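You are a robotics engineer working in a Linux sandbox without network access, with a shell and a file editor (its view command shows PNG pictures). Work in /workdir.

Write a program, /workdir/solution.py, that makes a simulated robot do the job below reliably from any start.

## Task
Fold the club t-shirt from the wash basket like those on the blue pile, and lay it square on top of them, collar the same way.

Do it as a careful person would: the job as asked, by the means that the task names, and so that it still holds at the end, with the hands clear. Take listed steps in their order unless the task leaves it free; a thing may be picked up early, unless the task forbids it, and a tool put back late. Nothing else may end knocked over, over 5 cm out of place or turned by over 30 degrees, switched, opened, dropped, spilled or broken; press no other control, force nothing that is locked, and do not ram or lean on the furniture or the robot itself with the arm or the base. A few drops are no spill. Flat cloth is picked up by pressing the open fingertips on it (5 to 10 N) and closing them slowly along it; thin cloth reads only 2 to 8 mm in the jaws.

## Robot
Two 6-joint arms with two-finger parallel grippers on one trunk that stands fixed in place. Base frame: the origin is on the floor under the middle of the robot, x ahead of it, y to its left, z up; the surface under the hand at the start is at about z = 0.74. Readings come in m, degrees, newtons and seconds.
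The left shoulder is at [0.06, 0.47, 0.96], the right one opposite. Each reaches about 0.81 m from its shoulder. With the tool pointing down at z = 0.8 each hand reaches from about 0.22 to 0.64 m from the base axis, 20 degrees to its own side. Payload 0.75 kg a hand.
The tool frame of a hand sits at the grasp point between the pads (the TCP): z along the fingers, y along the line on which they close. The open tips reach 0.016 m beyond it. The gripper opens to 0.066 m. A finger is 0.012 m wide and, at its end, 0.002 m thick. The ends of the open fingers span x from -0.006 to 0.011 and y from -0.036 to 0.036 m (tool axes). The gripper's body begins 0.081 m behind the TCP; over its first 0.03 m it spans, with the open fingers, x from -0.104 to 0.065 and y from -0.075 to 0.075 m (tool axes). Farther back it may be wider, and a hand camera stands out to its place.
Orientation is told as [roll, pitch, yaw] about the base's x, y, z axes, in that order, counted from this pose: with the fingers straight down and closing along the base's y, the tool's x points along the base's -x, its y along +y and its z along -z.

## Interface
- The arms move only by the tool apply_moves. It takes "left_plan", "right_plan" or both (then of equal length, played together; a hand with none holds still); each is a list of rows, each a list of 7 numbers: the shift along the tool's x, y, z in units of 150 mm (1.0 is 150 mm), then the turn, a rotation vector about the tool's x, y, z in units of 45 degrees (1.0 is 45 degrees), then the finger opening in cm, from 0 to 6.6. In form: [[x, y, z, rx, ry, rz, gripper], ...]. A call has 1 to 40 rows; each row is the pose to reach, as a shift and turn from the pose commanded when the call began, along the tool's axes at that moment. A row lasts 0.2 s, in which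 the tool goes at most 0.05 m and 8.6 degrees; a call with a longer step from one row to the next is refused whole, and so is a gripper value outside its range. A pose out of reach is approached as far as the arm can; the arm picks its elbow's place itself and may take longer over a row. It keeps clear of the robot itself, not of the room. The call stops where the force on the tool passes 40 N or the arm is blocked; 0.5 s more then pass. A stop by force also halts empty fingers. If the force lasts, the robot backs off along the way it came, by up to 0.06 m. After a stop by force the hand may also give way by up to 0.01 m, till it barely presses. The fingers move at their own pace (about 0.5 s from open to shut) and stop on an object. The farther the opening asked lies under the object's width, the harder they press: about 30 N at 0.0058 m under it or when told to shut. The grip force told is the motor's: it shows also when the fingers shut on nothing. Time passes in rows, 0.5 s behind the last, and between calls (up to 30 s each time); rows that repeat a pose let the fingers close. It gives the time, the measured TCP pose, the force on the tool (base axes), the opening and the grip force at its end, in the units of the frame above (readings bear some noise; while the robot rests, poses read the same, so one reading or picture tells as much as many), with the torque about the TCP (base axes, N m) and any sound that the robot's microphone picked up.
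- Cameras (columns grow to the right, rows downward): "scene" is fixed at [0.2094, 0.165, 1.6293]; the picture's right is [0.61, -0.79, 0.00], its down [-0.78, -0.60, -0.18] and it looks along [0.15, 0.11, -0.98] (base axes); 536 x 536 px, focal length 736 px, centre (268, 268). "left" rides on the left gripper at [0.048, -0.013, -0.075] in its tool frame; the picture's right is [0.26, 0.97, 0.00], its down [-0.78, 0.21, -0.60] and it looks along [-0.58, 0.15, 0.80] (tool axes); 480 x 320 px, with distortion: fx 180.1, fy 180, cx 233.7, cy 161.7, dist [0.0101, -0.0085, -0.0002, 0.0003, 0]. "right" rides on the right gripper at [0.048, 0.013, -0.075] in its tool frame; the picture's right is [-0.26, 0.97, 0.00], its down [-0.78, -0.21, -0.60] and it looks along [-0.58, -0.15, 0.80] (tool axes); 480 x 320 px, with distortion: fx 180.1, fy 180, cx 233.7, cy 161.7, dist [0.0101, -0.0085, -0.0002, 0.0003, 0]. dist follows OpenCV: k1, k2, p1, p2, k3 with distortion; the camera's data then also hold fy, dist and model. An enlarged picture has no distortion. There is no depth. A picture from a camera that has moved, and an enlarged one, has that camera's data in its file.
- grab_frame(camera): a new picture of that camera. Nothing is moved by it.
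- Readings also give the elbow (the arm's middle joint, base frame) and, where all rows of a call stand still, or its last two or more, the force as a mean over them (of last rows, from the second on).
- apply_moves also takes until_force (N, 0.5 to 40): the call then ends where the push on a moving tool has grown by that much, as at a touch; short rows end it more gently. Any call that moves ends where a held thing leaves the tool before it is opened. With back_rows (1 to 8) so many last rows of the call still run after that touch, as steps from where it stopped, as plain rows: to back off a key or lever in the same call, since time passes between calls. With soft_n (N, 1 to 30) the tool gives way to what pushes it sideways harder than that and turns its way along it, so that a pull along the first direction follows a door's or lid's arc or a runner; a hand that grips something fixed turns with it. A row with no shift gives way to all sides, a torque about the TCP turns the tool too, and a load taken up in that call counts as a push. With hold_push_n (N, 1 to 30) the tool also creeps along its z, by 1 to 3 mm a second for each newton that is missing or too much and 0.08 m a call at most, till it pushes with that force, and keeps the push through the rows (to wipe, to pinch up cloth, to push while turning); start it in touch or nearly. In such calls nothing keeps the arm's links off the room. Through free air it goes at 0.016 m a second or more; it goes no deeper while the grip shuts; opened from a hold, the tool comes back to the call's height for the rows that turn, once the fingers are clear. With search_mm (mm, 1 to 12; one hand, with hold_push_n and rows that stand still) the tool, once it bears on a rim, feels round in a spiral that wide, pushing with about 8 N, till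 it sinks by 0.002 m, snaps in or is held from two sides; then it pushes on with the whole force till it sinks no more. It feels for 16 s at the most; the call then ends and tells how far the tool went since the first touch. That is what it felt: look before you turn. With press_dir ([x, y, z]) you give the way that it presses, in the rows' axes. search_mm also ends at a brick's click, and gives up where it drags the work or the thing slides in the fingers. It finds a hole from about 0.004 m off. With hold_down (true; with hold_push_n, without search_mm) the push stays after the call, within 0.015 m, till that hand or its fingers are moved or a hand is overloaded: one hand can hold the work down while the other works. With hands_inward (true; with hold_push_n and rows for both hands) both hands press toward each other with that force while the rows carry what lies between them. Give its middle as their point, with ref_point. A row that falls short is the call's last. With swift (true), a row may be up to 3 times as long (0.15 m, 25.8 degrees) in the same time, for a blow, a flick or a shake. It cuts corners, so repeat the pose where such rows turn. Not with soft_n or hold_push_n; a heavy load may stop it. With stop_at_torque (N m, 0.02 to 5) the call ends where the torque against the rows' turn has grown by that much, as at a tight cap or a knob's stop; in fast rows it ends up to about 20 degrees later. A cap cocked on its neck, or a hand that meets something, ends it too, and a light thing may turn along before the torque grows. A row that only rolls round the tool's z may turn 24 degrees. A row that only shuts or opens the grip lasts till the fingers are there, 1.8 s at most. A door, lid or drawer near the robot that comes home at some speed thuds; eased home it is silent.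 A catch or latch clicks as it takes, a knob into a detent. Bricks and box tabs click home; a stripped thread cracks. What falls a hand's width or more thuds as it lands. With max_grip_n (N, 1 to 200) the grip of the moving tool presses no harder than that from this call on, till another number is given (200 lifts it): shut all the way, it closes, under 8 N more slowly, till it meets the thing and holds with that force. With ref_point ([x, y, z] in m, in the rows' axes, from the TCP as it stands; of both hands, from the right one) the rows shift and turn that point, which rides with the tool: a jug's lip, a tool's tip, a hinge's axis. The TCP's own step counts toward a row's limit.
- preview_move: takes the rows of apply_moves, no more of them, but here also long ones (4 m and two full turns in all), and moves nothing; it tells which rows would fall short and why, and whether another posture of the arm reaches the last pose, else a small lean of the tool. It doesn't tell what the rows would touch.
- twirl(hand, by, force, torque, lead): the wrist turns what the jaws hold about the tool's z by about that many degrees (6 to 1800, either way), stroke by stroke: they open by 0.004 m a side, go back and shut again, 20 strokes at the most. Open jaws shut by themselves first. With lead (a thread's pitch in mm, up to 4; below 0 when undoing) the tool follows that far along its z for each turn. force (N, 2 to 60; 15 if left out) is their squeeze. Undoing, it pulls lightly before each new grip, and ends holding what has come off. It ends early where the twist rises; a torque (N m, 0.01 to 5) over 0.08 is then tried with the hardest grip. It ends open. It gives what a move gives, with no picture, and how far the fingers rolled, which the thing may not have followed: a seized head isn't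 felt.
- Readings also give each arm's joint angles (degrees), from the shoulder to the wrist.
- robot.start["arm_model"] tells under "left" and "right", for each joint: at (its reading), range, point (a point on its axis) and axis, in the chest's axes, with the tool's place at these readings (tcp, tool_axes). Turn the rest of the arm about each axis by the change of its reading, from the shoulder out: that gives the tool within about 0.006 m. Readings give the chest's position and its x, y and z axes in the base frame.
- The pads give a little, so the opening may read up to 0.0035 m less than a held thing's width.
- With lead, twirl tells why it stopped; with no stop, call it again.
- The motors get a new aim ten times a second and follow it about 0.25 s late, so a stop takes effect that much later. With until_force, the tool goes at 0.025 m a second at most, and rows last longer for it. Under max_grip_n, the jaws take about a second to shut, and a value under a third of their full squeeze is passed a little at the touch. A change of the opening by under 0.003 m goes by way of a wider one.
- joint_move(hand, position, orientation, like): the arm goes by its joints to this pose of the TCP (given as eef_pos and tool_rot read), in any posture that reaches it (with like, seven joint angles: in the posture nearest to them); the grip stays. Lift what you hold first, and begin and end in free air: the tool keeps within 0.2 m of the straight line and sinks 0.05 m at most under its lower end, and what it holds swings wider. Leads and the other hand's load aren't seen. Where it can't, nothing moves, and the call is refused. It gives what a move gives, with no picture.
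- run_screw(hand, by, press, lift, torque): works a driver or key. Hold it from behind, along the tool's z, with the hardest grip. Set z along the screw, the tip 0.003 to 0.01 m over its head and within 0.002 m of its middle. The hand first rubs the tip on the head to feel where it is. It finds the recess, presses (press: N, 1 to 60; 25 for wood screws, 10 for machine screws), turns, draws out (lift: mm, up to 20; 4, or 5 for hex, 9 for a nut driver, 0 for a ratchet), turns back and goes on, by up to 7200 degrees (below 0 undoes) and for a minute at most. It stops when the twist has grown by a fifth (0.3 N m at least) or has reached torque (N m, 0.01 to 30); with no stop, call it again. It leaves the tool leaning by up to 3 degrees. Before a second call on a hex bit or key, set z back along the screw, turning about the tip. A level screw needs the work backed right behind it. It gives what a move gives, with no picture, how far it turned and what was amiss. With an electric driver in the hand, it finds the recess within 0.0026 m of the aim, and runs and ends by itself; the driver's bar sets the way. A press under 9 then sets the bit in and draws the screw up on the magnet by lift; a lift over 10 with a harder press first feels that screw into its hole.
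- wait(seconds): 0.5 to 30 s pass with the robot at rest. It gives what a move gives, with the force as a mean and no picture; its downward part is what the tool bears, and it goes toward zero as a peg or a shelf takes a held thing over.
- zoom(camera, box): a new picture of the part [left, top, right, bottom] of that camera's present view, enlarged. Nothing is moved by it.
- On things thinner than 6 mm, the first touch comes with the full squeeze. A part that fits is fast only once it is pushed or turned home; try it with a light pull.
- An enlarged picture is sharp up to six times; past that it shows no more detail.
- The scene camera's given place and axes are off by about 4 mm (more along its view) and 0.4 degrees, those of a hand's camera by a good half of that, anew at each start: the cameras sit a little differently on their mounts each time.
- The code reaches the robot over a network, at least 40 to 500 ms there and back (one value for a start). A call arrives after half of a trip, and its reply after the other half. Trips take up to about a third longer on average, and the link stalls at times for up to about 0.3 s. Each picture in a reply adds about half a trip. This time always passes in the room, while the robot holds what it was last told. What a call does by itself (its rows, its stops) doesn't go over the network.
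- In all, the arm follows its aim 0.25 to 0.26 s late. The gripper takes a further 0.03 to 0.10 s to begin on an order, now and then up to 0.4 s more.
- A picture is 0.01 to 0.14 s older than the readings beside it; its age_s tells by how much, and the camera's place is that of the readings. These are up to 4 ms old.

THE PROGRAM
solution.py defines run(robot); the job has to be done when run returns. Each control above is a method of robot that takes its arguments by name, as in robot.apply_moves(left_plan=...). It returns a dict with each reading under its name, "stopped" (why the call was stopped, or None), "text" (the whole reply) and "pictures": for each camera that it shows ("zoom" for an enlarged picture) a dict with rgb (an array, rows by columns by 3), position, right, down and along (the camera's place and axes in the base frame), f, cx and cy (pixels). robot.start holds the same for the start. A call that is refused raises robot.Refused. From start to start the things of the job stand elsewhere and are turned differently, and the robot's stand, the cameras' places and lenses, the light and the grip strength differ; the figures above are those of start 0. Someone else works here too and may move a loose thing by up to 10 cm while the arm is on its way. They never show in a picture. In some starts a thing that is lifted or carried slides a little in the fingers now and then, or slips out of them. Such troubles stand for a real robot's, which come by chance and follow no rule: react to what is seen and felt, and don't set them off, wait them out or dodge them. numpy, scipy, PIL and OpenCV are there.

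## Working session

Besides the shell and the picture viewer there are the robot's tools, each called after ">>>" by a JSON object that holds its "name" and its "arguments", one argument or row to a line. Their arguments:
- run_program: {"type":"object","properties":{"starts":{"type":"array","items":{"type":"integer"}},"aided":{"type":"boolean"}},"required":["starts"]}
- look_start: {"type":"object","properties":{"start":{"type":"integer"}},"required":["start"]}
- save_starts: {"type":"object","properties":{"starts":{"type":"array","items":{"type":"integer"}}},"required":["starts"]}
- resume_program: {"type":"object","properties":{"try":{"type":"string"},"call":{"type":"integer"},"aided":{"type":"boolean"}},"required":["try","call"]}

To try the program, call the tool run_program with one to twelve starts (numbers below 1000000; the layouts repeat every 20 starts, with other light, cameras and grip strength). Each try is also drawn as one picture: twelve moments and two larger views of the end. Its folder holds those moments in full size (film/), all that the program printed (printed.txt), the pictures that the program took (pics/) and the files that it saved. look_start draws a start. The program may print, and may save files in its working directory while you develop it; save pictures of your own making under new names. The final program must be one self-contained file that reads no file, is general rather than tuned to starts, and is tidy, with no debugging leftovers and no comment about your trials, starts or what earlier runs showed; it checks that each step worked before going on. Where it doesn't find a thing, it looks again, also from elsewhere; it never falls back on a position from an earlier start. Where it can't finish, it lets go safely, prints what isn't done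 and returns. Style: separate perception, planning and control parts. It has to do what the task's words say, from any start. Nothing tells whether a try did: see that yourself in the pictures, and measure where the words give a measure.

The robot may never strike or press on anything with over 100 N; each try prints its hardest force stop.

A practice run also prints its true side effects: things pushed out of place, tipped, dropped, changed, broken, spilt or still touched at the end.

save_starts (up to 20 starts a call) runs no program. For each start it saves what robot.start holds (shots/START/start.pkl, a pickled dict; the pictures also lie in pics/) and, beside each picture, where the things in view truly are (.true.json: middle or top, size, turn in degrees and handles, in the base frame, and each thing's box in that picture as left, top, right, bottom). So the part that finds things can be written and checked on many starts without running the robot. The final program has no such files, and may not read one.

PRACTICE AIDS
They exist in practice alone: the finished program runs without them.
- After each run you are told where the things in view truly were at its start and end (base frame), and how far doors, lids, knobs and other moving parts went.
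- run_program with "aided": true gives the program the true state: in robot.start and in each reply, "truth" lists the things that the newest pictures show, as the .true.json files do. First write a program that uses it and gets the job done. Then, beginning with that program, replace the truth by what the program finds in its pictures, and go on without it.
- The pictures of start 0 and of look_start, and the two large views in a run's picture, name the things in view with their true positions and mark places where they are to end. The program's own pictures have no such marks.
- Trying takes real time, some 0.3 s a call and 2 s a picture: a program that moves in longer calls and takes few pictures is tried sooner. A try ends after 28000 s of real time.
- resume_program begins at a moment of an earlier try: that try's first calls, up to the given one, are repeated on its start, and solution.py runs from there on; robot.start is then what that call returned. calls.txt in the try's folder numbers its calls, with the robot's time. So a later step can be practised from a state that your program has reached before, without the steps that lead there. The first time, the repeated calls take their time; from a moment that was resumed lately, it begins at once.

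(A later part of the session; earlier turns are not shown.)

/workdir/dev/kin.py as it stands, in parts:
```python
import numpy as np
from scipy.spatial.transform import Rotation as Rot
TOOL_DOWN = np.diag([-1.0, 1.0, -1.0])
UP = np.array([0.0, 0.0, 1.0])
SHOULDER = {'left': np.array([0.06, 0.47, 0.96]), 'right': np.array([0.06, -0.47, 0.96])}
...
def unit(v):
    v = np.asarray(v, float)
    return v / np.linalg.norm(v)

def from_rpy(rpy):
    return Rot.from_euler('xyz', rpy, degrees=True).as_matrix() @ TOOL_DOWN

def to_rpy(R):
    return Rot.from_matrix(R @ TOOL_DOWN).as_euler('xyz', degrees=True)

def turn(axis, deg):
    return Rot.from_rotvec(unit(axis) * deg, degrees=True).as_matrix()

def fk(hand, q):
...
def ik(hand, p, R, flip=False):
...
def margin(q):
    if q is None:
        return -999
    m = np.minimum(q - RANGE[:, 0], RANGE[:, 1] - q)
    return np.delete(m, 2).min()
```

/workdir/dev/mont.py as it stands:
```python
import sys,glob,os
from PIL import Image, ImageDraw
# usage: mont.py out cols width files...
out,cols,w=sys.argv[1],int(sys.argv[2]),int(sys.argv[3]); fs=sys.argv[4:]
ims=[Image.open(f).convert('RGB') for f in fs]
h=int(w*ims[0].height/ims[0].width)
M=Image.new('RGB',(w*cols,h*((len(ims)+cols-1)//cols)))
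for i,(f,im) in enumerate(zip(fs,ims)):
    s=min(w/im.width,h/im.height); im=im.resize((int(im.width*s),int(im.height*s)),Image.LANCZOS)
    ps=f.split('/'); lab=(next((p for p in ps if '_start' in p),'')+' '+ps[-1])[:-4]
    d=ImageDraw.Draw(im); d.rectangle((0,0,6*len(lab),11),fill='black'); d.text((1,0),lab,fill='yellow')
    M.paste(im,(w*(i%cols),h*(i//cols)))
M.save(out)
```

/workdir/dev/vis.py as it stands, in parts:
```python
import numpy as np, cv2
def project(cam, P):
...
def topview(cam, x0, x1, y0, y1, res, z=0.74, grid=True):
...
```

View /workdir/pics/m.png

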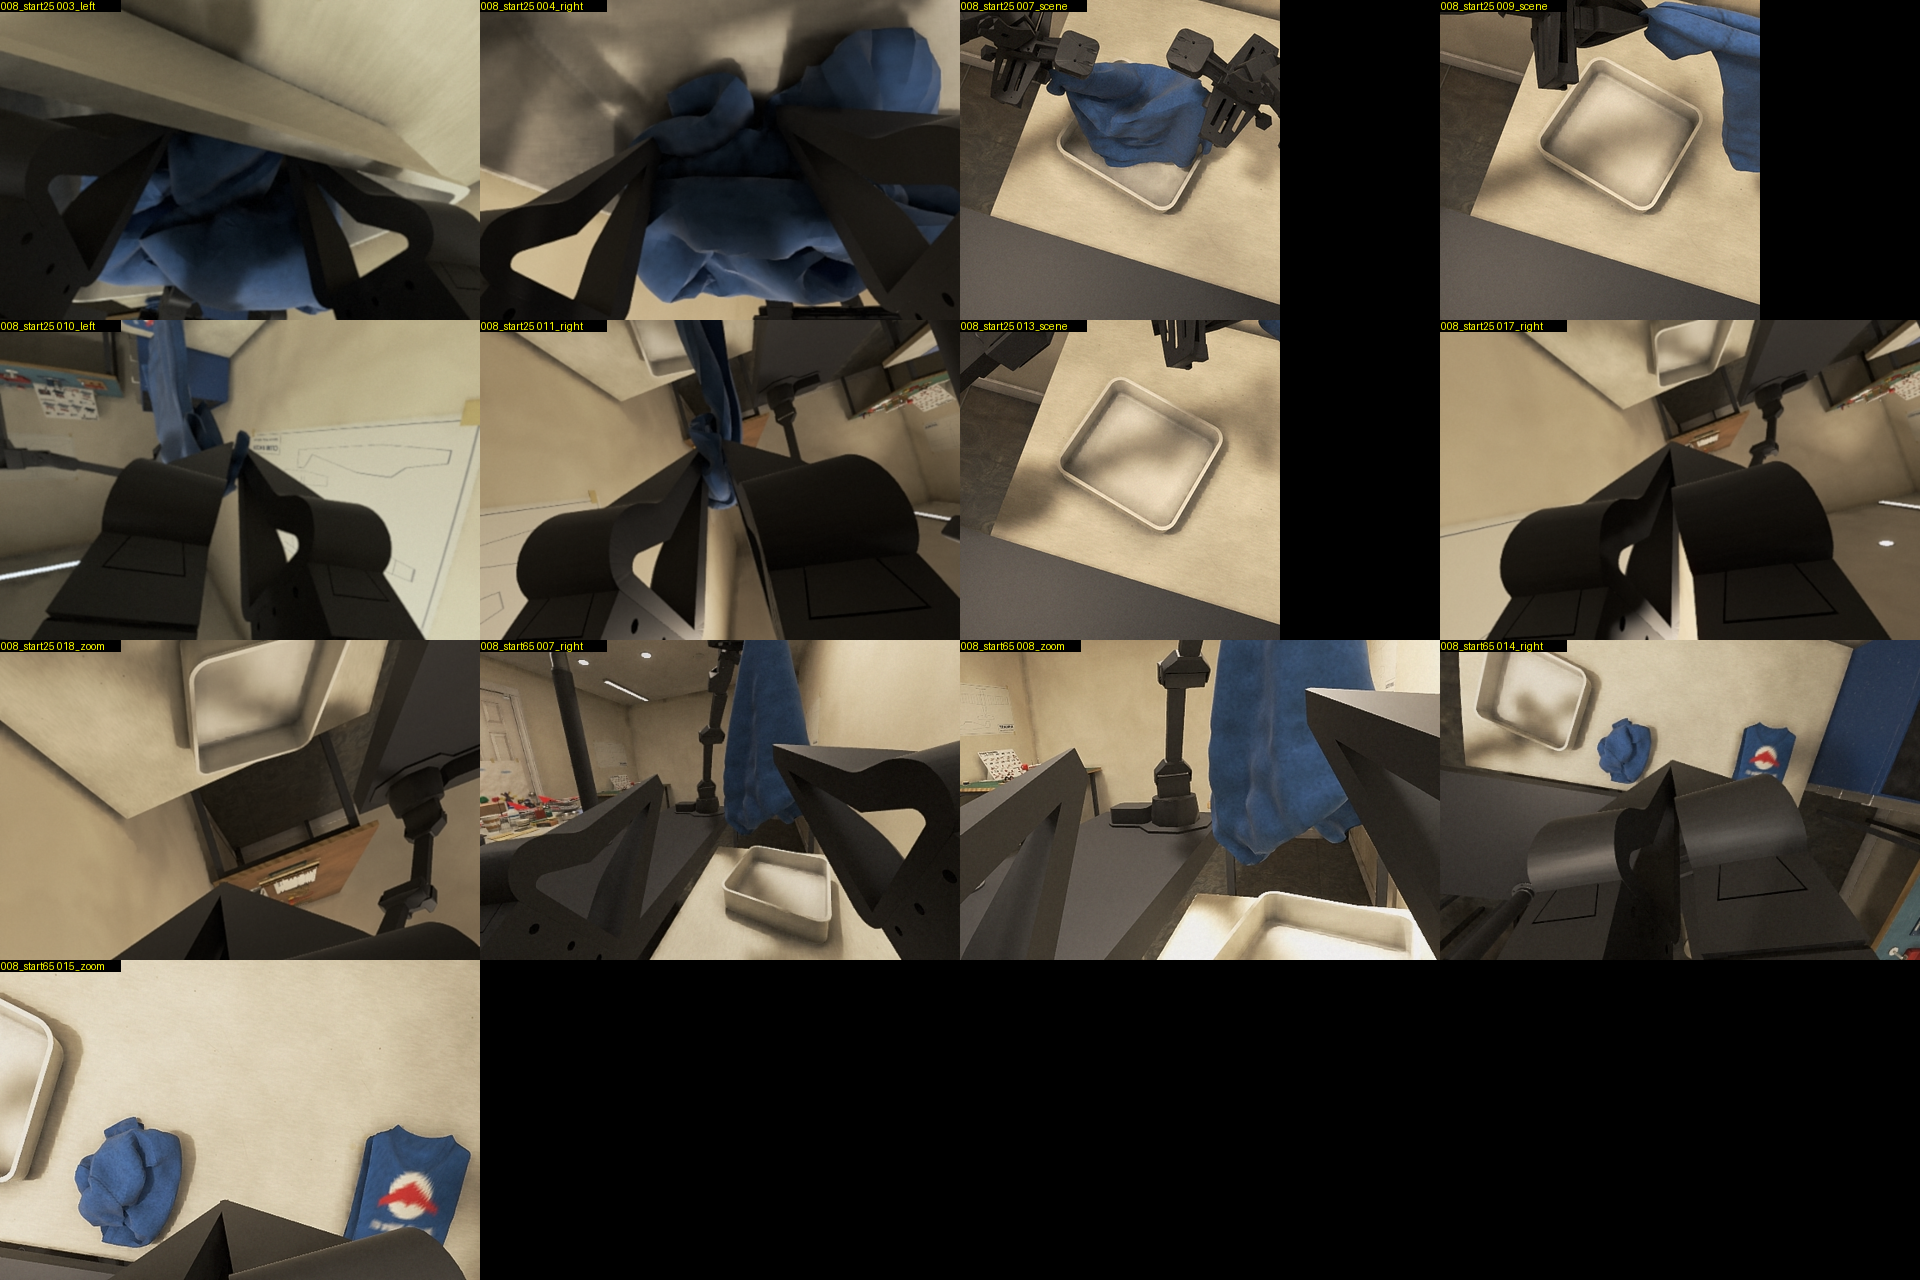

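```bash
cd /workdir
cat > dev/ctl.py <<'EOF'
import time, pickle, os
from kin import *
TABLE_Z = 0.74
DOWN = -UP
_log = None
def log(*a):
    global _log
    if _log is None: _log = open('log.txt', 'w')
    print(*a, file=_log, flush=True)
def frame(z, yhint):
    z = unit(z); y = unit(np.asarray(yhint, float) - z * np.dot(yhint, z))
    return np.column_stack([np.cross(y, z), y, z])
def angle(Ra, Rb):
    return np.degrees(np.arccos(np.clip((np.sum(Ra * Rb) - 1) / 2, -1, 1)))
def hdir(deg): return np.array([np.cos(np.radians(deg)), np.sin(np.radians(deg)), 0])
class OutOfReach(Exception): pass
def easy(hand, p, R, m=3):
    q = ik(hand, p, R)
    return q is not None and margin(q) > m and q[3] > 20 + 2 * m and q[5] > 3 + 2 * m
class Arm:
    def __init__(self, robot, hand):
        self.robot, self.hand = robot, hand
        self.take(robot.start)
        self.p, self.R = self.pos.copy(), self.rot.copy()
        if robot.start['clock'] == 0: self.R = TOOL_DOWN.copy(); self.p = self.pos + [0, 0, 0.006]
        self.g = 6.6 if self.gap > 0.03 else 0.0
        sy = 1 if hand == 'right' else -1
        self.cam_p = np.array([0.048, 0.013 * sy, -0.075])
        al = unit([-0.576, -0.153 * sy, 0.803]); ri = unit([-0.257 * sy, 0.966, 0]); ri = unit(ri - al * (ri @ al))
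        self.cam_R = np.column_stack([ri, np.cross(al, ri), al])
    def take(self, r):
        h = self.hand; self.last = r
        if h + '_eef_pos' in r:
            self.pos = np.array(r[h + '_eef_pos']); self.rot = from_rpy(r[h + '_tool_rot'])
            self.gap = r[h + '_finger_gap']; self.force = np.array(r[h + '_ft_force']); self.q = np.array(r[h + '_joint angles'])
        return r
    def row(self, p, R, g):
        if not easy(self.hand, p, R, 0): raise OutOfReach(self.hand, p, ik(self.hand, p, R))
        return [float(v) for v in (*(self.R.T @ (p - self.p) / 0.15), *(Rot.from_matrix(self.R.T @ R).as_rotvec(degrees=True) / 45), g)]
    def lean(self, p, R):
        """R, leaned towards the line from the shoulder just as far as reach demands"""
        out = unit(p - SHOULDER[self.hand]); ax = np.cross(R[:, 2], out)
        for a in np.arange(0, 130, 1.0):
            Q = turn(ax, a) @ R
            if easy(self.hand, p, Q): return Q
        raise OutOfReach(self.hand, p, 'lean', ik(self.hand, p, R))
    def down(self, p, yaw=0.0, tilt=0.0):
        return self.lean(np.array(p, float), turn(UP, yaw) @ turn([0, -1, 0], tilt) @ TOOL_DOWN)
    def path(self, ways, step=0.04, ang=7.0):
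        out = []; p0, R0, g0 = self.p, self.R, self.g
        for w in ways:
            w = tuple(w) + (None,) * 4
            p1 = p0 if w[0] is None else np.array(w[0], float)
            R1 = self.lean(p1, R0 if w[1] is None else w[1])
            g1 = g0 if w[2] is None else w[2]
            rv = Rot.from_matrix(R0.T @ R1).as_rotvec()
            n = max(int(np.ceil(max(np.linalg.norm(p1 - p0) / step, np.degrees(np.linalg.norm(rv)) / ang))), w[3] or 1)
            while True:
                seg = [(p0, R0, g0)]
                for k in range(1, n + 1):
                    p = p0 + (p1 - p0) * k / n
                    seg.append((p, self.lean(p, R0 @ Rot.from_rotvec(rv * k / n).as_matrix()), g1))
                if max(angle(a[1], b[1]) for a, b in zip(seg, seg[1:])) < ang * 1.2 or n > 60: break
                n += 1
            out += seg[1:]
            p0, R0, g0 = seg[-1]
        return out
    def play(self, poses, **kw):
        for i in range(0, len(poses), 40):
            part = poses[i:i + 40]; t = time.time()
            r = self.take(self.robot.apply_moves(**{self.hand + '_plan': [self.row(*x) for x in part]}, **kw))
            self.done(part[-1], r, t)
            if r['stopped']: break
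        return r
    def done(self, pose, r, t):
        self.p, self.R, self.g = pose
        extra = [l for l in r['text'].split('\n') if not l.startswith(('left_', 'right_', 'chest', 'clock')) and 'joints allow' not in l]
        log(f"{r['clock']:.1f} {self.hand[0]} {self.p.round(3)} e{((self.pos-self.p)*1000).round(0).astype(int)} F{self.force.round().astype(int)} gap {self.gap*1000:.1f} t{time.time()-t:.0f}", r['stopped'] or '', *extra)
        if r['stopped'] or 'out of reach' in r['text']: self.p, self.R = self.pos.copy(), self.rot.copy()
    def go(self, *ways, step=0.04, ang=7.0, **kw):
        return self.play(self.path(ways, step, ang), **kw)
    def sweep_path(self, p, R, g=None, step=0.047, ang=8.3):
        q0, q1 = ik(self.hand, self.p, self.R), ik(self.hand, p, R)
        if q0 is None: q0 = self.q
        if margin(q1) < 0: raise OutOfReach(self.hand, p, q1)
        g = self.g if g is None else g
        fine = [fk(self.hand, q0 + (q1 - q0) * t) for t in np.linspace(0, 1, 200)]
        fine[-1] = (np.array(p, float), R)
        out, last, prev = [], (self.p, self.R), None
        for x in fine:
            if prev is not None and (np.linalg.norm(x[0] - last[0]) > step or angle(last[1], x[1]) > ang):
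                out.append((*prev, g)); last = prev
            prev = x
        out.append((*fine[-1], g))
        return out
    def sweep(self, p, R, g=None, fast=False):
        if fast: return self.play(self.sweep_path(p, R, g, 0.09, 20), swift=True)
        return self.play(self.sweep_path(p, R, g))
    def sync(self):
        t = time.time()
        r = self.take(self.robot.joint_move(hand=self.hand, position=[float(v) for v in self.p], orientation=[float(v) for v in to_rpy(self.R)], like=[float(v) for v in self.q]))
        self.done((self.p, self.R, self.g), r, t)
    def cam_pose(self, eye, target, up, above=0.0):
        al = unit(np.array(target, float) - eye); ri = unit(np.cross(al, up))
        C = np.column_stack([ri, np.cross(al, ri), al]) @ turn([1, 0, 0], -above)
        R = C @ self.cam_R.T
        return np.array(eye) - R @ self.cam_p, R
    def az(self, p):
        d = np.array(p[:2]) - SHOULDER[self.hand][:2]
        return np.degrees(np.arctan2(d[1], d[0]))
def shirt(r): return thing(r, 'blue club')
def thing(r, name):
    return next((t for t in r.get('truth', []) if t['name'].startswith(name)), None)
def both(L, pl, A, pr, **kw):
    n = max(len(pl), len(pr)); pl = pl + [pl[-1]] * (n - len(pl)); pr = pr + [pr[-1]] * (n - len(pr))
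    for i in range(0, n, 40):
        t = time.time()
        r = L.robot.apply_moves(left_plan=[L.row(*x) for x in pl[i:i+40]], right_plan=[A.row(*x) for x in pr[i:i+40]], **kw)
        for a, p in ((L, pl), (A, pr)):
            a.take(r); a.done(p[i:i+40][-1], r, t)
        if r['stopped']: break
    return r
def go2(L, A, ways, step=0.04, ang=7.0, **kw):
    pl, pr = [], []
    sv = (L.p, L.R, L.g, A.p, A.R, A.g)
    for wl, wr in ways:
        n = max(len(L.path([wl], step, ang)), len(A.path([wr], step, ang)))
        f = lambda w: (tuple(w) + (None,) * 3)[:3] + (n,)
        while True:
            a, b = L.path([f(wl)], step, ang), A.path([f(wr)], step, ang)
            if len(a) == len(b): break
            n += 1
        pl += a; pr += b
        L.p, L.R, L.g = pl[-1]; A.p, A.R, A.g = pr[-1]
    L.p, L.R, L.g, A.p, A.R, A.g = sv
    return both(L, pl, A, pr, **kw)
def start_no():
    return int(os.environ.get('START') or os.getcwd().split('_start')[1].split('_')[0])
def tr(robot, cam='scene', tag=''):
    r = robot.grab_frame(camera=cam); s = shirt(r)
    if s is None and cam != 'scene': s = shirt(robot.grab_frame(camera='scene'))
    if s: log(tag, 'corners', s['own_corners'], 'neck', s['neck'], 'open', s['lies_open'], 'top', s['top_z'])
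    return s
EOF
cat > dev/mock.py <<'EOF'
import sys, os, pickle, json, runpy
sys.path.insert(0, '/workdir/dev')
from kin import *
class Mock:
    class Refused(Exception): pass
    def __init__(s, n, things=None):
        s.start = pickle.load(open(f'/workdir/shots/{n%20}/start.pkl', 'rb'))
        s.truth = s.start['truth'] = json.load(open(f'/workdir/shots/{n%20}/pics/000_scene.true.json'))['things']
        s.c = {h: [np.array(s.start[h + '_eef_pos']) + [0, 0, .006], TOOL_DOWN.copy(), 6.6] for h in ('left', 'right')}; s.t = 0; s.mock = True
    def reply(s):
        r = dict(s.start); r['clock'] = s.t; r['text'] = ''
        for h, (p, R, g) in s.c.items():
            r[h + '_eef_pos'] = p; r[h + '_tool_rot'] = to_rpy(R); r[h + '_finger_gap'] = max(g / 100, 0.004); r[h + '_joint angles'] = ik(h, p, R)
        return r
    def apply_moves(s, left_plan=None, right_plan=None, swift=False, **kw):
        for h, pl in (('left', left_plan), ('right', right_plan)):
            if pl is None: continue
            assert len(pl) <= 40
            p, R, g = s.c[h]; a = np.array([[0] * 7] + pl); k = 3 if swift else 1
            assert np.linalg.norm(np.diff(a[:, :3], axis=0), axis=1).max() * .15 <= .05 * k, 'step'
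            rs = Rot.from_rotvec(a[:, 3:6] * 45, degrees=True)
            assert np.degrees((rs[:-1].inv() * rs[1:]).magnitude()).max() <= 8.6 * k, 'turn'
            s.c[h] = [p + R @ a[-1, :3] * .15, R @ rs[-1].as_matrix(), a[-1, 6]]; n = len(pl)
        s.t += .2 * n + .7
        return s.reply()
    def joint_move(s, **k): return s.reply()
    def grab_frame(s, **k): return s.reply()
    def zoom(s, **k): return s.reply()
    def wait(s, **k): return s.reply()
if __name__ == '__main__':
    os.chdir('/tmp')
    for n in sys.argv[1:]:
        os.environ['START'] = n; m = Mock(int(n))
        try: runpy.run_path('/workdir/solution.py')['run'](m); print(n, 'ok', round(m.t))
        except Exception as e:
            import traceback; tb = traceback.extract_tb(e.__traceback__); print(n, 'FAIL', repr(e)[:300], [f.lineno for f in tb if 'solution' in f.filename])
EOF
cat > solution.py <<'EOF'
import sys; sys.path.insert(0,'/workdir/dev')
from ctl import *
def run(robot):
    v=start_no()//20; mock=type(robot).__name__=='Mock'
    A=Arm(robot,'right'); L=Arm(robot,'left')
    s=shirt(robot.start); C=np.array(s['own_corners'])
    def look():
        A.sweep(*fk('right',[A.az([0.45,-0.38]),-15,0,55,0,115,170]),0,True); tr(robot,'right'); robot.zoom(camera='right',box=[110,0,350,160])
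    def lay(w,yl):
        yr=yl-w; y0=-0.02
        go2(L,A,[(([0.38,y0,1.2],L.down([0.38,y0,1.2],-80,50)),([0.38,y0-w,1.2],A.down([0.38,y0-w,1.2],80,40)))]); tr(robot); robot.grab_frame(camera='left'); robot.grab_frame(camera='right')
        go2(L,A,[(([0.55,-0.05,1.15],),([0.55,-0.05-w,1.15],)),(([0.5,yl+0.02,1.1],),([0.5,yr+0.02,1.1],)),(([0.5,yl,1.0],),([0.5,yr,1.0],)),(([0.33,yl,0.86],),([0.33,yr,0.86],A.down([0.33,yr,0.86],90,30))),(([0.27,yl,0.83],L.down([0.27,yl,0.83],-80,40)),([0.27,yr,0.8],))]); tr(robot)
        go2(L,A,[((None,None,6.6),(None,None,6.6)),(([0.3,-0.05,1.05],),([0.35,yr-0.05,1.05],)),(([0.3,0.3,1.05],L.down([0.3,0.3,1.05],-50,20)),(None,))])
        look()
    p=C[2]+[0,0.005,0.015]; Rl=L.down(p,-90,15)
    both(L,L.sweep_path(p-0.1*Rl[:,2],Rl),A,A.sweep_path([0.4,-0.35,1.0],A.down([0.4,-0.35,1.0],70,60)))
    L.go((p,),step=0.02)
    top=np.array([0.38,-0.08,1.36])
    L.go((None,None,0),(p+[0,0,0.25],),(top,L.down(top,-65,90)))
    s=tr(robot,'right'); C=np.array(s['own_corners'])
    if mock: C=np.array([[0.353, -0.138, 0.93], [0.324, -0.052, 1.085], [0.382, -0.065, 1.377], [0.425, -0.128, 0.962]])
    q=C[3] if v<2 else C[np.argmin(C[:2,2])]
    q=q+[0,0,0.005]; Rr=A.down(q,65,75 if v%2 else 90)
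    A.sweep(q-0.1*Rr[:,2],Rr); robot.grab_frame(camera='right'); A.go((q+0.005*Rr[:,2],),step=0.025); robot.grab_frame(camera='right'); A.go((None,None,0))
    if v<2: lay(0.40+0.03*v,-0.13); return
    go2(L,A,[(([0.36,0.0,1.1],),([0.38,-0.25,1.1],))]); tr(robot); L.go((None,None,6.6),([0.33,0.1,1.1],))
    top=np.array([0.38,-0.1,1.36])
    A.go((top,A.down(top,65,90)))
    s=tr(robot,'left'); C=np.array(s['own_corners']); p=C[np.argmin(C[:2,2])]+[0,0,0.005]
    if mock: p=np.array([0.36,-0.1,1.1])
    Rl=L.down(p,-65,85)
    L.sweep(p-0.1*Rl[:,2],Rl); robot.grab_frame(camera='left'); L.go((p+0.005*Rl[:,2],),step=0.025); L.go((None,None,0))
    lay(0.22,-0.15)
EOF
python3 dev/mock.py 5 25 45 65
```

```text
5 FAIL OutOfReach('left', array([ 0.33, -0.13,  0.86]), 'lean', array([  65.8347055 ,   43.98310084,    0.        ,   88.93952316,
       -179.45920349,   22.36312121,  172.18941598])) [25, 12]
25 FAIL OutOfReach('left', array([ 0.33, -0.13,  0.86]), 'lean', array([  65.8347055 ,   43.98310084,    0.        ,   88.93952316,
       -179.45920349,   22.36312121,  172.18941598])) [25, 12]
45 FAIL AssertionError('turn') [24]
65 FAIL OutOfReach('left', array([ 0.33, -0.15,  0.86]), 'lean', array([  66.79349759,   46.64898576,    0.        ,   83.24887574,
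       -176.67028695,   19.36387518,  169.88456714])) [33, 12]/workdir/dev/mock.py:25: UserWarning: Gimbal lock detected. Setting third angle to zero since it is not possible to uniquely determine all angles.
  return s.reply()
/workdir/dev/mock.py:27: UserWarning: Gimbal lock detected. Setting third angle to zero since it is not possible to uniquely determine all angles.
  def grab_frame(s, **k): return s.reply()
```

```bash
cd /workdir; python3 - <<'EOF'
s=open('dev/ctl.py').read()
s=s.replace("and q[5] > 3 + 2 * m","and q[5] > 8 + 2 * m and abs(q[4]) < 120 - 3 * m")
s=s.replace("""        out = unit(p - SHOULDER[self.hand]); ax = np.cross(R[:, 2], out)
""","""        if easy(self.hand, p, R): return R
        plain = lambda t: turn(UP, self.az(p)) @ turn([0, -1, 0], t) @ TOOL_DOWN
        ok = [t for t in range(-40, 150, 3) if easy(self.hand, p, plain(t))]
        if not ok: raise OutOfReach(self.hand, p)
        out = plain(np.median(ok))[:, 2]; ax = np.cross(R[:, 2], out)
""")
open('dev/ctl.py','w').write(s)
s=open('dev/kin.py').read()
s=s.replace("""    return Rot.from_rotvec(unit(axis) * deg, degrees=True).as_matrix()
""","""    return cv2.Rodrigues(unit(axis) * np.radians(deg))[0]
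""").replace("import numpy as np","import numpy as np, cv2")
open('dev/kin.py','w').write(s)
s=open('solution.py').read()
s=s.replace("75 if v%2 else 90","60 if v%2 else 70").replace("-65,85","-65,70")
open('solution.py','w').write(s)
EOF
python3 -W ignore dev/mock.py 5 25 45 65; cd dev; python3 -c "
from ctl import *
for z in (0.756,0.8,0.85,0.9,1.0,1.1,1.2,1.3,1.4):
    o=[]
    for r in np.arange(0.1,0.85,0.05):
        ok=[t for t in range(-60,150,2) if easy('right',[0.06+r,-0.47,z],turn([0,-1,0],t)@TOOL_DOWN)]
        if ok: o.append(f'{r:.2f}:{min(ok)}..{max(ok)}')
    print(z,*o)
"
```

```text
5 ok 29
25 ok 29
45 FAIL AssertionError('turn') [33, 12]
65 FAIL AssertionError('turn') [33, 12]
0.756 0.10:-60..-8 0.15:-60..-4 0.20:-60..0 0.25:-60..4 0.30:-60..8 0.35:-60..12 0.40:-52..16 0.45:-38..20 0.50:-24..24 0.55:-10..28 0.60:4..34 0.65:18..38 0.70:38..46
0.8 0.10:-60..2 0.15:-60..10 0.20:-60..12 0.25:-60..12 0.30:-60..16 0.35:-60..18 0.40:-56..22 0.45:-44..24 0.50:-28..28 0.55:-12..32 0.60:2..36 0.65:16..42 0.70:32..48
0.85 0.10:-60..12 0.15:-60..22 0.20:-60..26 0.25:-60..24 0.30:-60..24 0.35:-60..26 0.40:-54..28 0.45:-42..30 0.50:-28..32 0.55:-12..36 0.60:2..40 0.65:16..44 0.70:32..50 0.75:52..58
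0.9 0.10:-60..30 0.15:-60..38 0.20:-60..44 0.25:-60..36 0.30:-60..34 0.35:-58..34 0.40:-48..34 0.45:-38..36 0.50:-26..38 0.55:-10..42 0.60:6..44 0.65:20..48 0.70:34..54 0.75:52..60
1.0 0.10:-60..30 0.15:-60..48 0.20:-60..72 0.25:-56..60 0.30:-50..52 0.35:-42..50 0.40:-34..48 0.45:-26..48 0.50:-14..50 0.55:0..52 0.60:14..54 0.65:28..58 0.70:42..62 0.75:58..68
1.1 0.10:-26..30 0.15:-30..48 0.20:-32..86 0.25:-30..76 0.30:-28..68 0.35:-22..64 0.40:-18..62 0.45:-10..62 0.50:2..62 0.55:16..62 0.60:28..64 0.65:40..68 0.70:54..72 0.75:70..78
1.2 0.10:4..30 0.15:-2..48 0.20:-4..94 0.25:-6..86 0.30:-4..82 0.35:-2..78 0.40:2..74 0.45:12..74 0.50:24..72 0.55:34..74 0.60:44..76 0.65:56..78 0.70:70..82 0.75:90..90
1.3 0.10:26..30 0.15:20..48 0.20:18..102 0.25:16..96 0.30:18..92 0.35:20..88 0.40:28..86 0.45:38..84 0.50:46..84 0.55:54..86 0.60:64..86 0.65:76..90 0.70:94..96
1.4 0.15:42..48 0.20:42..110 0.25:42..106 0.30:46..102 0.35:52..100 0.40:56..98 0.45:62..96 0.50:70..96 0.55:78..98 0.60:88..100 0.65:106..106
```

```bash
cd /workdir; sed -i 's/lay(0.22,-0.15)/lay(0.22,-0.13)/' solution.py; python3 -W ignore dev/mock.py 45 65; tail -3 /tmp/log.txt
```

```text
45 ok 39
65 ok 39
35.3 r [ 0.35 -0.4   1.05] e[0 0 0] F[0 1 0] gap 66.0 t0  
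38.6 r [ 0.311 -0.412  1.314] e[0 0 0] F[0 1 0] gap 4.0 t0  
 corners [[0.379, -0.013, 0.746], [0.4, 0.042, 0.745], [0.397, 0.105, 0.745], [0.439, -0.039, 0.745]] neck [0.436, 0.074, 0.769] open 0.2 top 0.845
```

>>> {"name": "run_program", "arguments": {
  "starts": [5,25,45,65],
  "aided": true
}}

```text
start 5: the program ran to its end; ended at 38 s after 19 calls; force stops 0; side effects: none; picture: runs/009_start5/film.png
truly, at the start (base frame, m): blue club t-shirt middle [0.411, 0.015, 0.776], its own corners (two of the hem, then the upper outer ends) [[0.379, -0.013, 0.746], [0.4, 0.042, 0.745], [0.397, 0.105, 0.745], [0.439, -0.039, 0.745]], the middle of its top edge [0.436, 0.074, 0.769], 20% lying open; wash basket middle [0.402, 0.018, 0.77], turned -101.0 degrees
truly, at the end (base frame, m): blue club t-shirt middle [0.313, -0.333, 0.747], its own corners (two of the hem, then the upper outer ends) [[0.262, -0.578, 0.743], [0.342, -0.418, 0.742], [0.235, -0.106, 0.746], [0.492, -0.428, 0.741]], the middle of its top edge [0.416, -0.194, 0.742], 65% lying open; wash basket middle [0.428, 0.024, 0.77], turned -103.0 degrees

start 25: the program ran to its end; ended at 32 s after 19 calls; force stops 0; side effects: none; picture: runs/009_start25/film.png
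truly, at the start (base frame, m): blue club t-shirt middle [0.411, 0.015, 0.776], its own corners (two of the hem, then the upper outer ends) [[0.379, -0.013, 0.746], [0.4, 0.042, 0.745], [0.397, 0.105, 0.745], [0.439, -0.04, 0.745]], the middle of its top edge [0.436, 0.074, 0.769], 20% lying open; wash basket middle [0.402, 0.018, 0.77], turned -101.0 degrees
truly, at the end (base frame, m): blue club t-shirt middle [0.458, -0.134, 0.776], its own corners (two of the hem, then the upper outer ends) [[0.458, -0.024, 0.746], [0.494, -0.104, 0.829], [0.261, -0.136, 0.753], [0.511, -0.032, 0.776]], the middle of its top edge [0.457, -0.147, 0.764], 24% lying open; wash basket middle [0.424, 0.023, 0.77], turned -103.0 degrees

start 45: the program ran to its end; ended at 46 s after 28 calls; force stops 0; side effects: none; picture: runs/009_start45/film.png
truly, at the start (base frame, m): blue club t-shirt middle [0.411, 0.015, 0.776], its own corners (two of the hem, then the upper outer ends) [[0.379, -0.013, 0.746], [0.4, 0.042, 0.745], [0.397, 0.105, 0.745], [0.439, -0.04, 0.745]], the middle of its top edge [0.436, 0.074, 0.769], 20% lying open; wash basket middle [0.402, 0.018, 0.77], turned -101.0 degrees
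truly, at the end (base frame, m): blue club t-shirt middle [0.384, -0.037, 0.783], its own corners (two of the hem, then the upper outer ends) [[0.266, -0.069, 0.742], [0.327, 0.025, 0.758], [0.332, -0.06, 0.8], [0.412, -0.029, 0.745]], the middle of its top edge [0.374, 0.042, 0.771], 19% lying open; wash basket middle [0.432, 0.023, 0.77], turned -102.0 degrees

start 65: the program ran to its end; ended at 51 s after 28 calls; force stops 0; side effects: none; picture: runs/009_start65/film.png
truly, at the start (base frame, m): blue club t-shirt middle [0.411, 0.015, 0.776], its own corners (two of the hem, then the upper outer ends) [[0.379, -0.013, 0.746], [0.4, 0.042, 0.745], [0.397, 0.105, 0.745], [0.439, -0.04, 0.745]], the middle of its top edge [0.436, 0.074, 0.769], 20% lying open; wash basket middle [0.402, 0.018, 0.77], turned -101.0 degrees
truly, at the end (base frame, m): blue club t-shirt middle [0.341, -0.121, 0.772], its own corners (two of the hem, then the upper outer ends) [[0.269, -0.218, 0.749], [0.298, -0.156, 0.745], [0.343, 0.004, 0.762], [0.397, -0.106, 0.745]], the middle of its top edge [0.271, -0.127, 0.756], 22% lying open
```

```bash
cd /workdir; for s in 25 45; do echo == $s; cat runs/009_start$s/log.txt; done; python3 dev/mont.py pics/m.png 2 720 runs/009_start*/pics/*zoom.png
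```

```text
== 25
3.6 l [0.397 0.136 0.857] e[-3 -1 -3] F[-1  0  0] gap 65.9 t2 
3.6 r [ 0.4  -0.35  1.  ] e[ 1  2 -4] F[ 2  0 -1] gap 65.9 t2 
5.2 l [0.397 0.11  0.76 ] e[-2 -2  5] F[-1 -1  6] gap 65.9 t3 
10.8 l [ 0.38 -0.08  1.36] e[  4  -5 -15] F[-2  3 -3] gap 6.5 t32 
 corners [[0.369, -0.135, 0.925], [0.328, -0.097, 1.073], [0.383, -0.095, 1.336], [0.431, -0.107, 0.961]] neck [0.36, -0.079, 1.194] open 0.09 top 1.368
12.3 r [ 0.394 -0.185  1.016] e[ -2   0 -11] F[-1  0 -2] gap 65.9 t9 
13.9 r [ 0.433 -0.103  0.964] e[-1 -3 -8] F[-1 -1  0] gap 65.9 t9 
16.2 r [ 0.433 -0.103  0.964] e[ 0 -2 -7] F[-2 -1  0] gap 0.0 t19 
19.4 l [ 0.38 -0.02  1.2 ] e[ -2  -4 -11] F[-2  2 -2] gap 6.5 t25 
19.4 r [ 0.38 -0.45  1.2 ] e[ 1  3 -3] F[-2  2 -1] gap 0.0 t25 
 corners [[0.341, -0.067, 0.758], [0.324, -0.022, 0.896], [0.376, -0.027, 1.175], [0.418, -0.035, 0.785]] neck [0.358, -0.004, 1.022] open 0.1 top 1.203
24.4 l [ 0.27 -0.13  0.83] e[  4   8 -13] F[0 0 0] gap 6.5 t28 
24.4 r [ 0.27 -0.56  0.8 ] e[4 2 2] F[0 0 0] gap 0.0 t28 
 corners [[0.458, -0.024, 0.746], [0.495, -0.102, 0.829], [0.27, -0.122, 0.803], [0.508, -0.033, 0.778]] neck [0.446, -0.145, 0.772] open 0.2 top 0.843
28.9 l [0.3  0.3  1.05] e[ 1 -5 -3] F[ 1 -2  0] gap 65.9 t9 
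28.9 r [ 0.35 -0.61  1.05] e[ 0  1 -3] F[-2  1  0] gap 65.9 t9 
32.2 r [ 0.311 -0.412  1.314] e[ 6  1 -5] F[ 0  0 -2] gap 0.0 t2 
 corners [[0.458, -0.024, 0.746], [0.494, -0.104, 0.829], [0.261, -0.136, 0.753], [0.511, -0.032, 0.776]] neck [0.457, -0.147, 0.764] open 0.24 top 0.843
== 45
3.7 l [0.397 0.136 0.857] e[ 1  4 -2] F[2 0 0] gap 65.9 t2 
3.7 r [ 0.4  -0.35  1.  ] e[ 1  1 -4] F[2 0 0] gap 65.9 t2 
5.4 l [0.397 0.11  0.76 ] e[-1  0  4] F[-3  2 10] gap 65.9 t3 
11.4 l [ 0.38 -0.08  1.36] e[  4  -4 -15] F[-2  4 -4] gap 6.1 t31 
 corners [[0.327, -0.133, 0.929], [0.331, -0.079, 1.075], [0.379, -0.091, 1.328], [0.429, -0.101, 0.968]] neck [0.366, -0.078, 1.203] open 0.11 top 1.367
13.2 r [ 0.293 -0.206  0.993] e[ 1  0 -3] F[2 0 0] gap 65.9 t10 
15.1 r [ 0.329 -0.129  0.931] e[-2 -5 -4] F[-2 -2  1] gap 65.9 t10 
16.7 r [ 0.329 -0.129  0.931] e[-1 -4 -3] F[0 0 0] gap 0.0 t11 
18.9 l [0.36 0.   1.1 ] e[ -2  -3 -17] F[ 1 -3  0] gap 6.1 t23 
18.9 r [ 0.38 -0.25  1.1 ] e[ -1   2 -10] F[ 0  1 -1] gap 0.0 t23 
 corners [[0.268, -0.07, 0.742], [0.307, 0.003, 0.806], [0.351, -0.003, 1.067], [0.411, -0.019, 0.745]] neck [0.339, 0.007, 0.935] open 0.15 top 1.104
21.1 l [0.33 0.1  1.1 ] e[ 0 -3 -8] F[ 0 -1  0] gap 65.9 t11 
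23.4 r [ 0.38 -0.1   1.36] e[ 3  1 -8] F[ 0 -2 -2] gap 0.0 t2 
 corners [[0.266, -0.067, 0.742], [0.325, 0.026, 0.757], [0.328, -0.057, 0.8], [0.408, -0.028, 0.745]] neck [0.372, 0.044, 0.771] open 0.19 top 0.85
25.8 l [ 0.245 -0.02   0.833] e[ 0  9 -7] F[0 2 0] gap 65.9 t1 
27.5 l [ 0.267 -0.069  0.743] e[-10  27  38] F[-3  8 11] gap 65.9 t5  left hand out of reach, approached as far as the arm can: row 4 (row 4: the arm would meet the robot's body; short by 0.024 m and 0.0 degrees)
28.8 l [ 0.257 -0.043  0.781] e[ 0 -2  0] F[-1  5  8] gap 0.0 t6 
31.9 l [ 0.38 -0.02  1.2 ] e[ -3   1 -11] F[-1  1 -2] gap 0.0 t3 
31.9 r [ 0.38 -0.24  1.2 ] e[ 1  1 -4] F[-2  0 -2] gap 0.0 t3 
 corners [[0.266, -0.069, 0.742], [0.327, 0.025, 0.758], [0.332, -0.06, 0.8], [0.412, -0.029, 0.745]] neck [0.374, 0.042, 0.771] open 0.19 top 0.85
37.5 l [ 0.27 -0.13  0.83] e[  2   2 -10] F[0 2 0] gap 0.0 t3 
37.5 r [ 0.27 -0.35  0.8 ] e[ 3 -1  3] F[0 0 1] gap 0.0 t3 
 corners [[0.266, -0.069, 0.742], [0.327, 0.025, 0.758], [0.332, -0.06, 0.8], [0.412, -0.029, 0.745]] neck [0.374, 0.042, 0.771] open 0.19 top 0.85
42.3 l [0.3  0.3  1.05] e[-2 -4 -8] F[ 1 -1  1] gap 65.6 t3 
42.3 r [ 0.35 -0.4   1.05] e[-1  2 -3] F[-1  0 -1] gap 65.9 t3 
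45.6 r [ 0.311 -0.412  1.314] e[ 7 -1 -4] F[ 0 -1 -1] gap 0.0 t2 
 corners [[0.266, -0.069, 0.742], [0.327, 0.025, 0.758], [0.332, -0.06, 0.8], [0.412, -0.029, 0.745]] neck [0.374, 0.042, 0.771] open 0.19 top 0.85
```

View /workdir/pics/m.png

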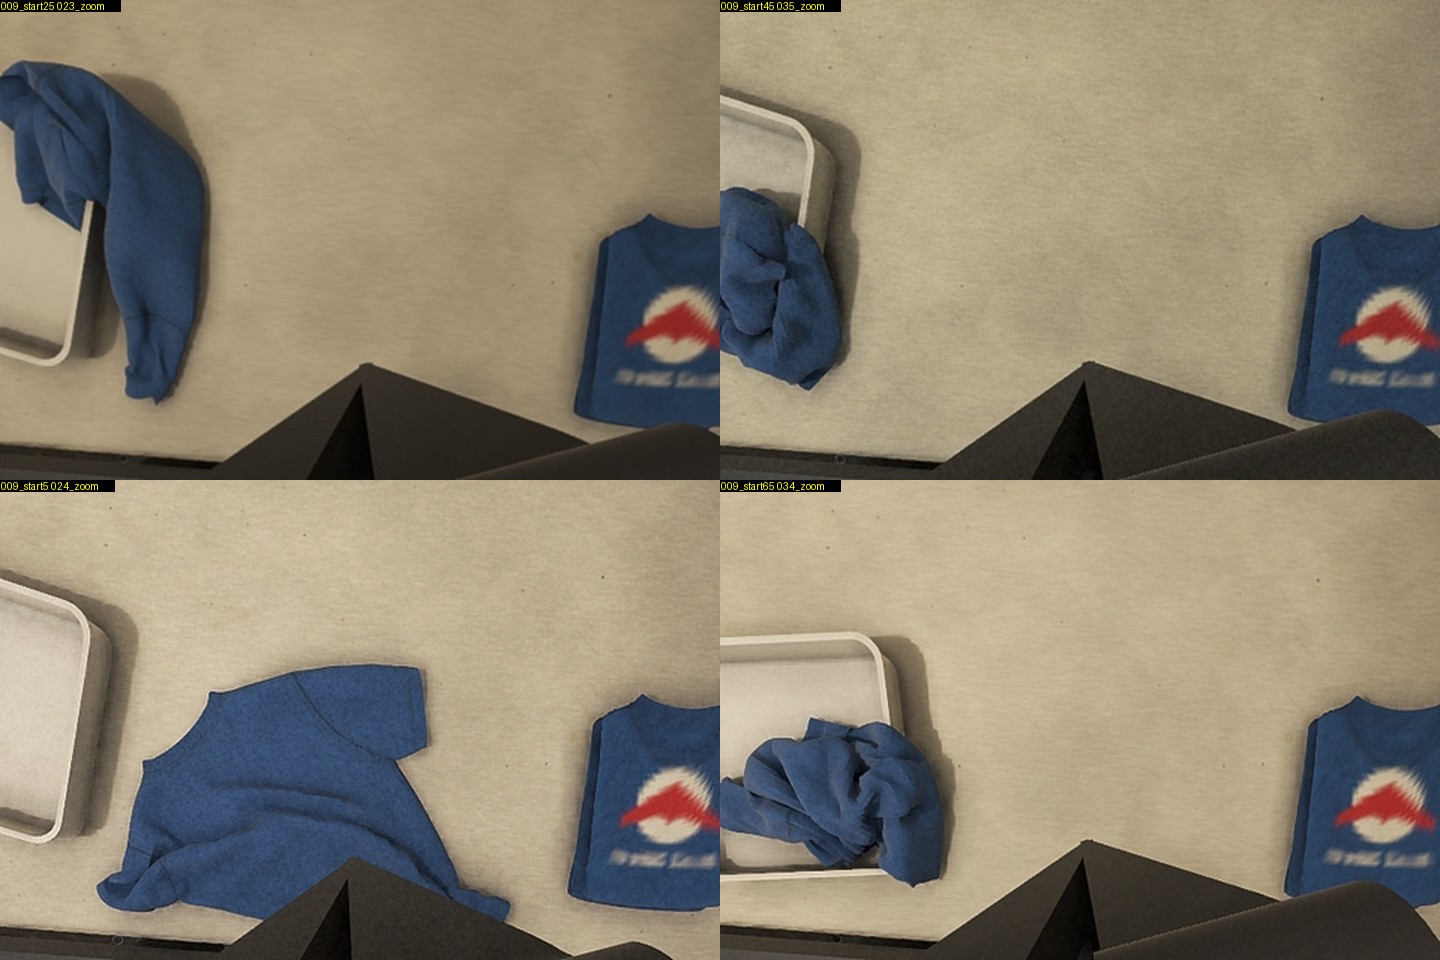

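```bash
cd /workdir; cat runs/009_start5/log.txt | cut -c1-170; cat >> dev/vis.py <<'EOF'
import json
from PIL import Image
def load(f):
    c = {k: (np.array(v) if isinstance(v, list) else v) for k, v in json.load(open(f[:-4] + '.json')).items()}
    c['rgb'] = np.array(Image.open(f).convert('RGB')); return c
def save(f, im): cv2.imwrite(f, im[..., ::-1] if im.ndim == 3 else im)
EOF
cd dev; python3 -c "
from vis import *
import glob
f=sorted(glob.glob('../runs/009_start5/pics/*right.png'))[-1]
save('../pics/t.png',topview(load(f),0.1,0.6,-0.75,0.0,0.0015))"; cd ..; python3 dev/mont.py pics/m.png 4 480 $(ls runs/009_start5/pics/*right.png | tail -n +2 | head -3) pics/t.png $(ls runs/009_start25/pics/*right.png | tail -n +2 | head -3)  runs/009_start5/pics/01*scene.png
```

```text
3.9 l [0.397 0.136 0.857] e[-3 -2 -1] F[0 0 1] gap 66.0 t2 
3.9 r [ 0.4  -0.35  1.  ] e[-1  2 -5] F[ 1  0 -1] gap 66.0 t2 
5.7 l [0.397 0.11  0.76 ] e[-2 -2  5] F[-4  2 12] gap 65.7 t3 
11.3 l [ 0.38 -0.08  1.36] e[  1  -7 -15] F[-2  3 -3] gap 5.6 t40 
 corners [[0.369, -0.15, 0.936], [0.315, -0.153, 1.086], [0.378, -0.094, 1.328], [0.423, -0.103, 0.971]] neck [0.354, -0.095, 1.207] open 0.1 top 1.371
13.4 r [ 0.384 -0.185  1.018] e[ 2  0 -9] F[0 0 0] gap 66.0 t13 
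15.7 r [ 0.425 -0.099  0.974] e[-4 -4 -7] F[-2 -1  0] gap 66.0 t24 
18.6 r [ 0.425 -0.099  0.974] e[-2 -3 -6] F[-1 -1  1] gap 1.5 t19 
21.4 l [ 0.38 -0.02  1.2 ] e[-4 -5 -7] F[0 1 0] gap 5.6 t21 
21.4 r [ 0.38 -0.42  1.2 ] e[ 0  3 -5] F[ 0  0 -2] gap 1.5 t21 
 corners [[0.381, -0.454, 1.176], [0.358, -0.305, 1.055], [0.372, -0.02, 1.175], [0.369, -0.322, 0.921]] neck [0.371, -0.097, 1.037] open 0.18 top 1.242
27.8 l [ 0.27 -0.13  0.83] e[ -1   6 -11] F[-1  2  1] gap 5.6 t28 
27.8 r [ 0.27 -0.53  0.8 ] e[3 0 2] F[0 0 0] gap 1.5 t28 
 corners [[0.28, -0.56, 0.795], [0.342, -0.417, 0.742], [0.262, -0.117, 0.803], [0.492, -0.428, 0.741]] neck [0.415, -0.194, 0.744] open 0.51 top 0.855
33.1 l [0.3  0.3  1.05] e[ 1 -4 -5] F[ 1 -2  0] gap 65.7 t10 
33.1 r [ 0.35 -0.58  1.05] e[-2  0 -5] F[-2  2  0] gap 66.0 t10 
36.6 r [ 0.311 -0.412  1.314] e[ 4  0 -7] F[0 0 0] gap 0.0 t2 
 corners [[0.262, -0.578, 0.743], [0.342, -0.418, 0.742], [0.235, -0.106, 0.746], [0.492, -0.428, 0.741]] neck [0.416, -0.194, 0.742] open 0.65 top 0.773
```

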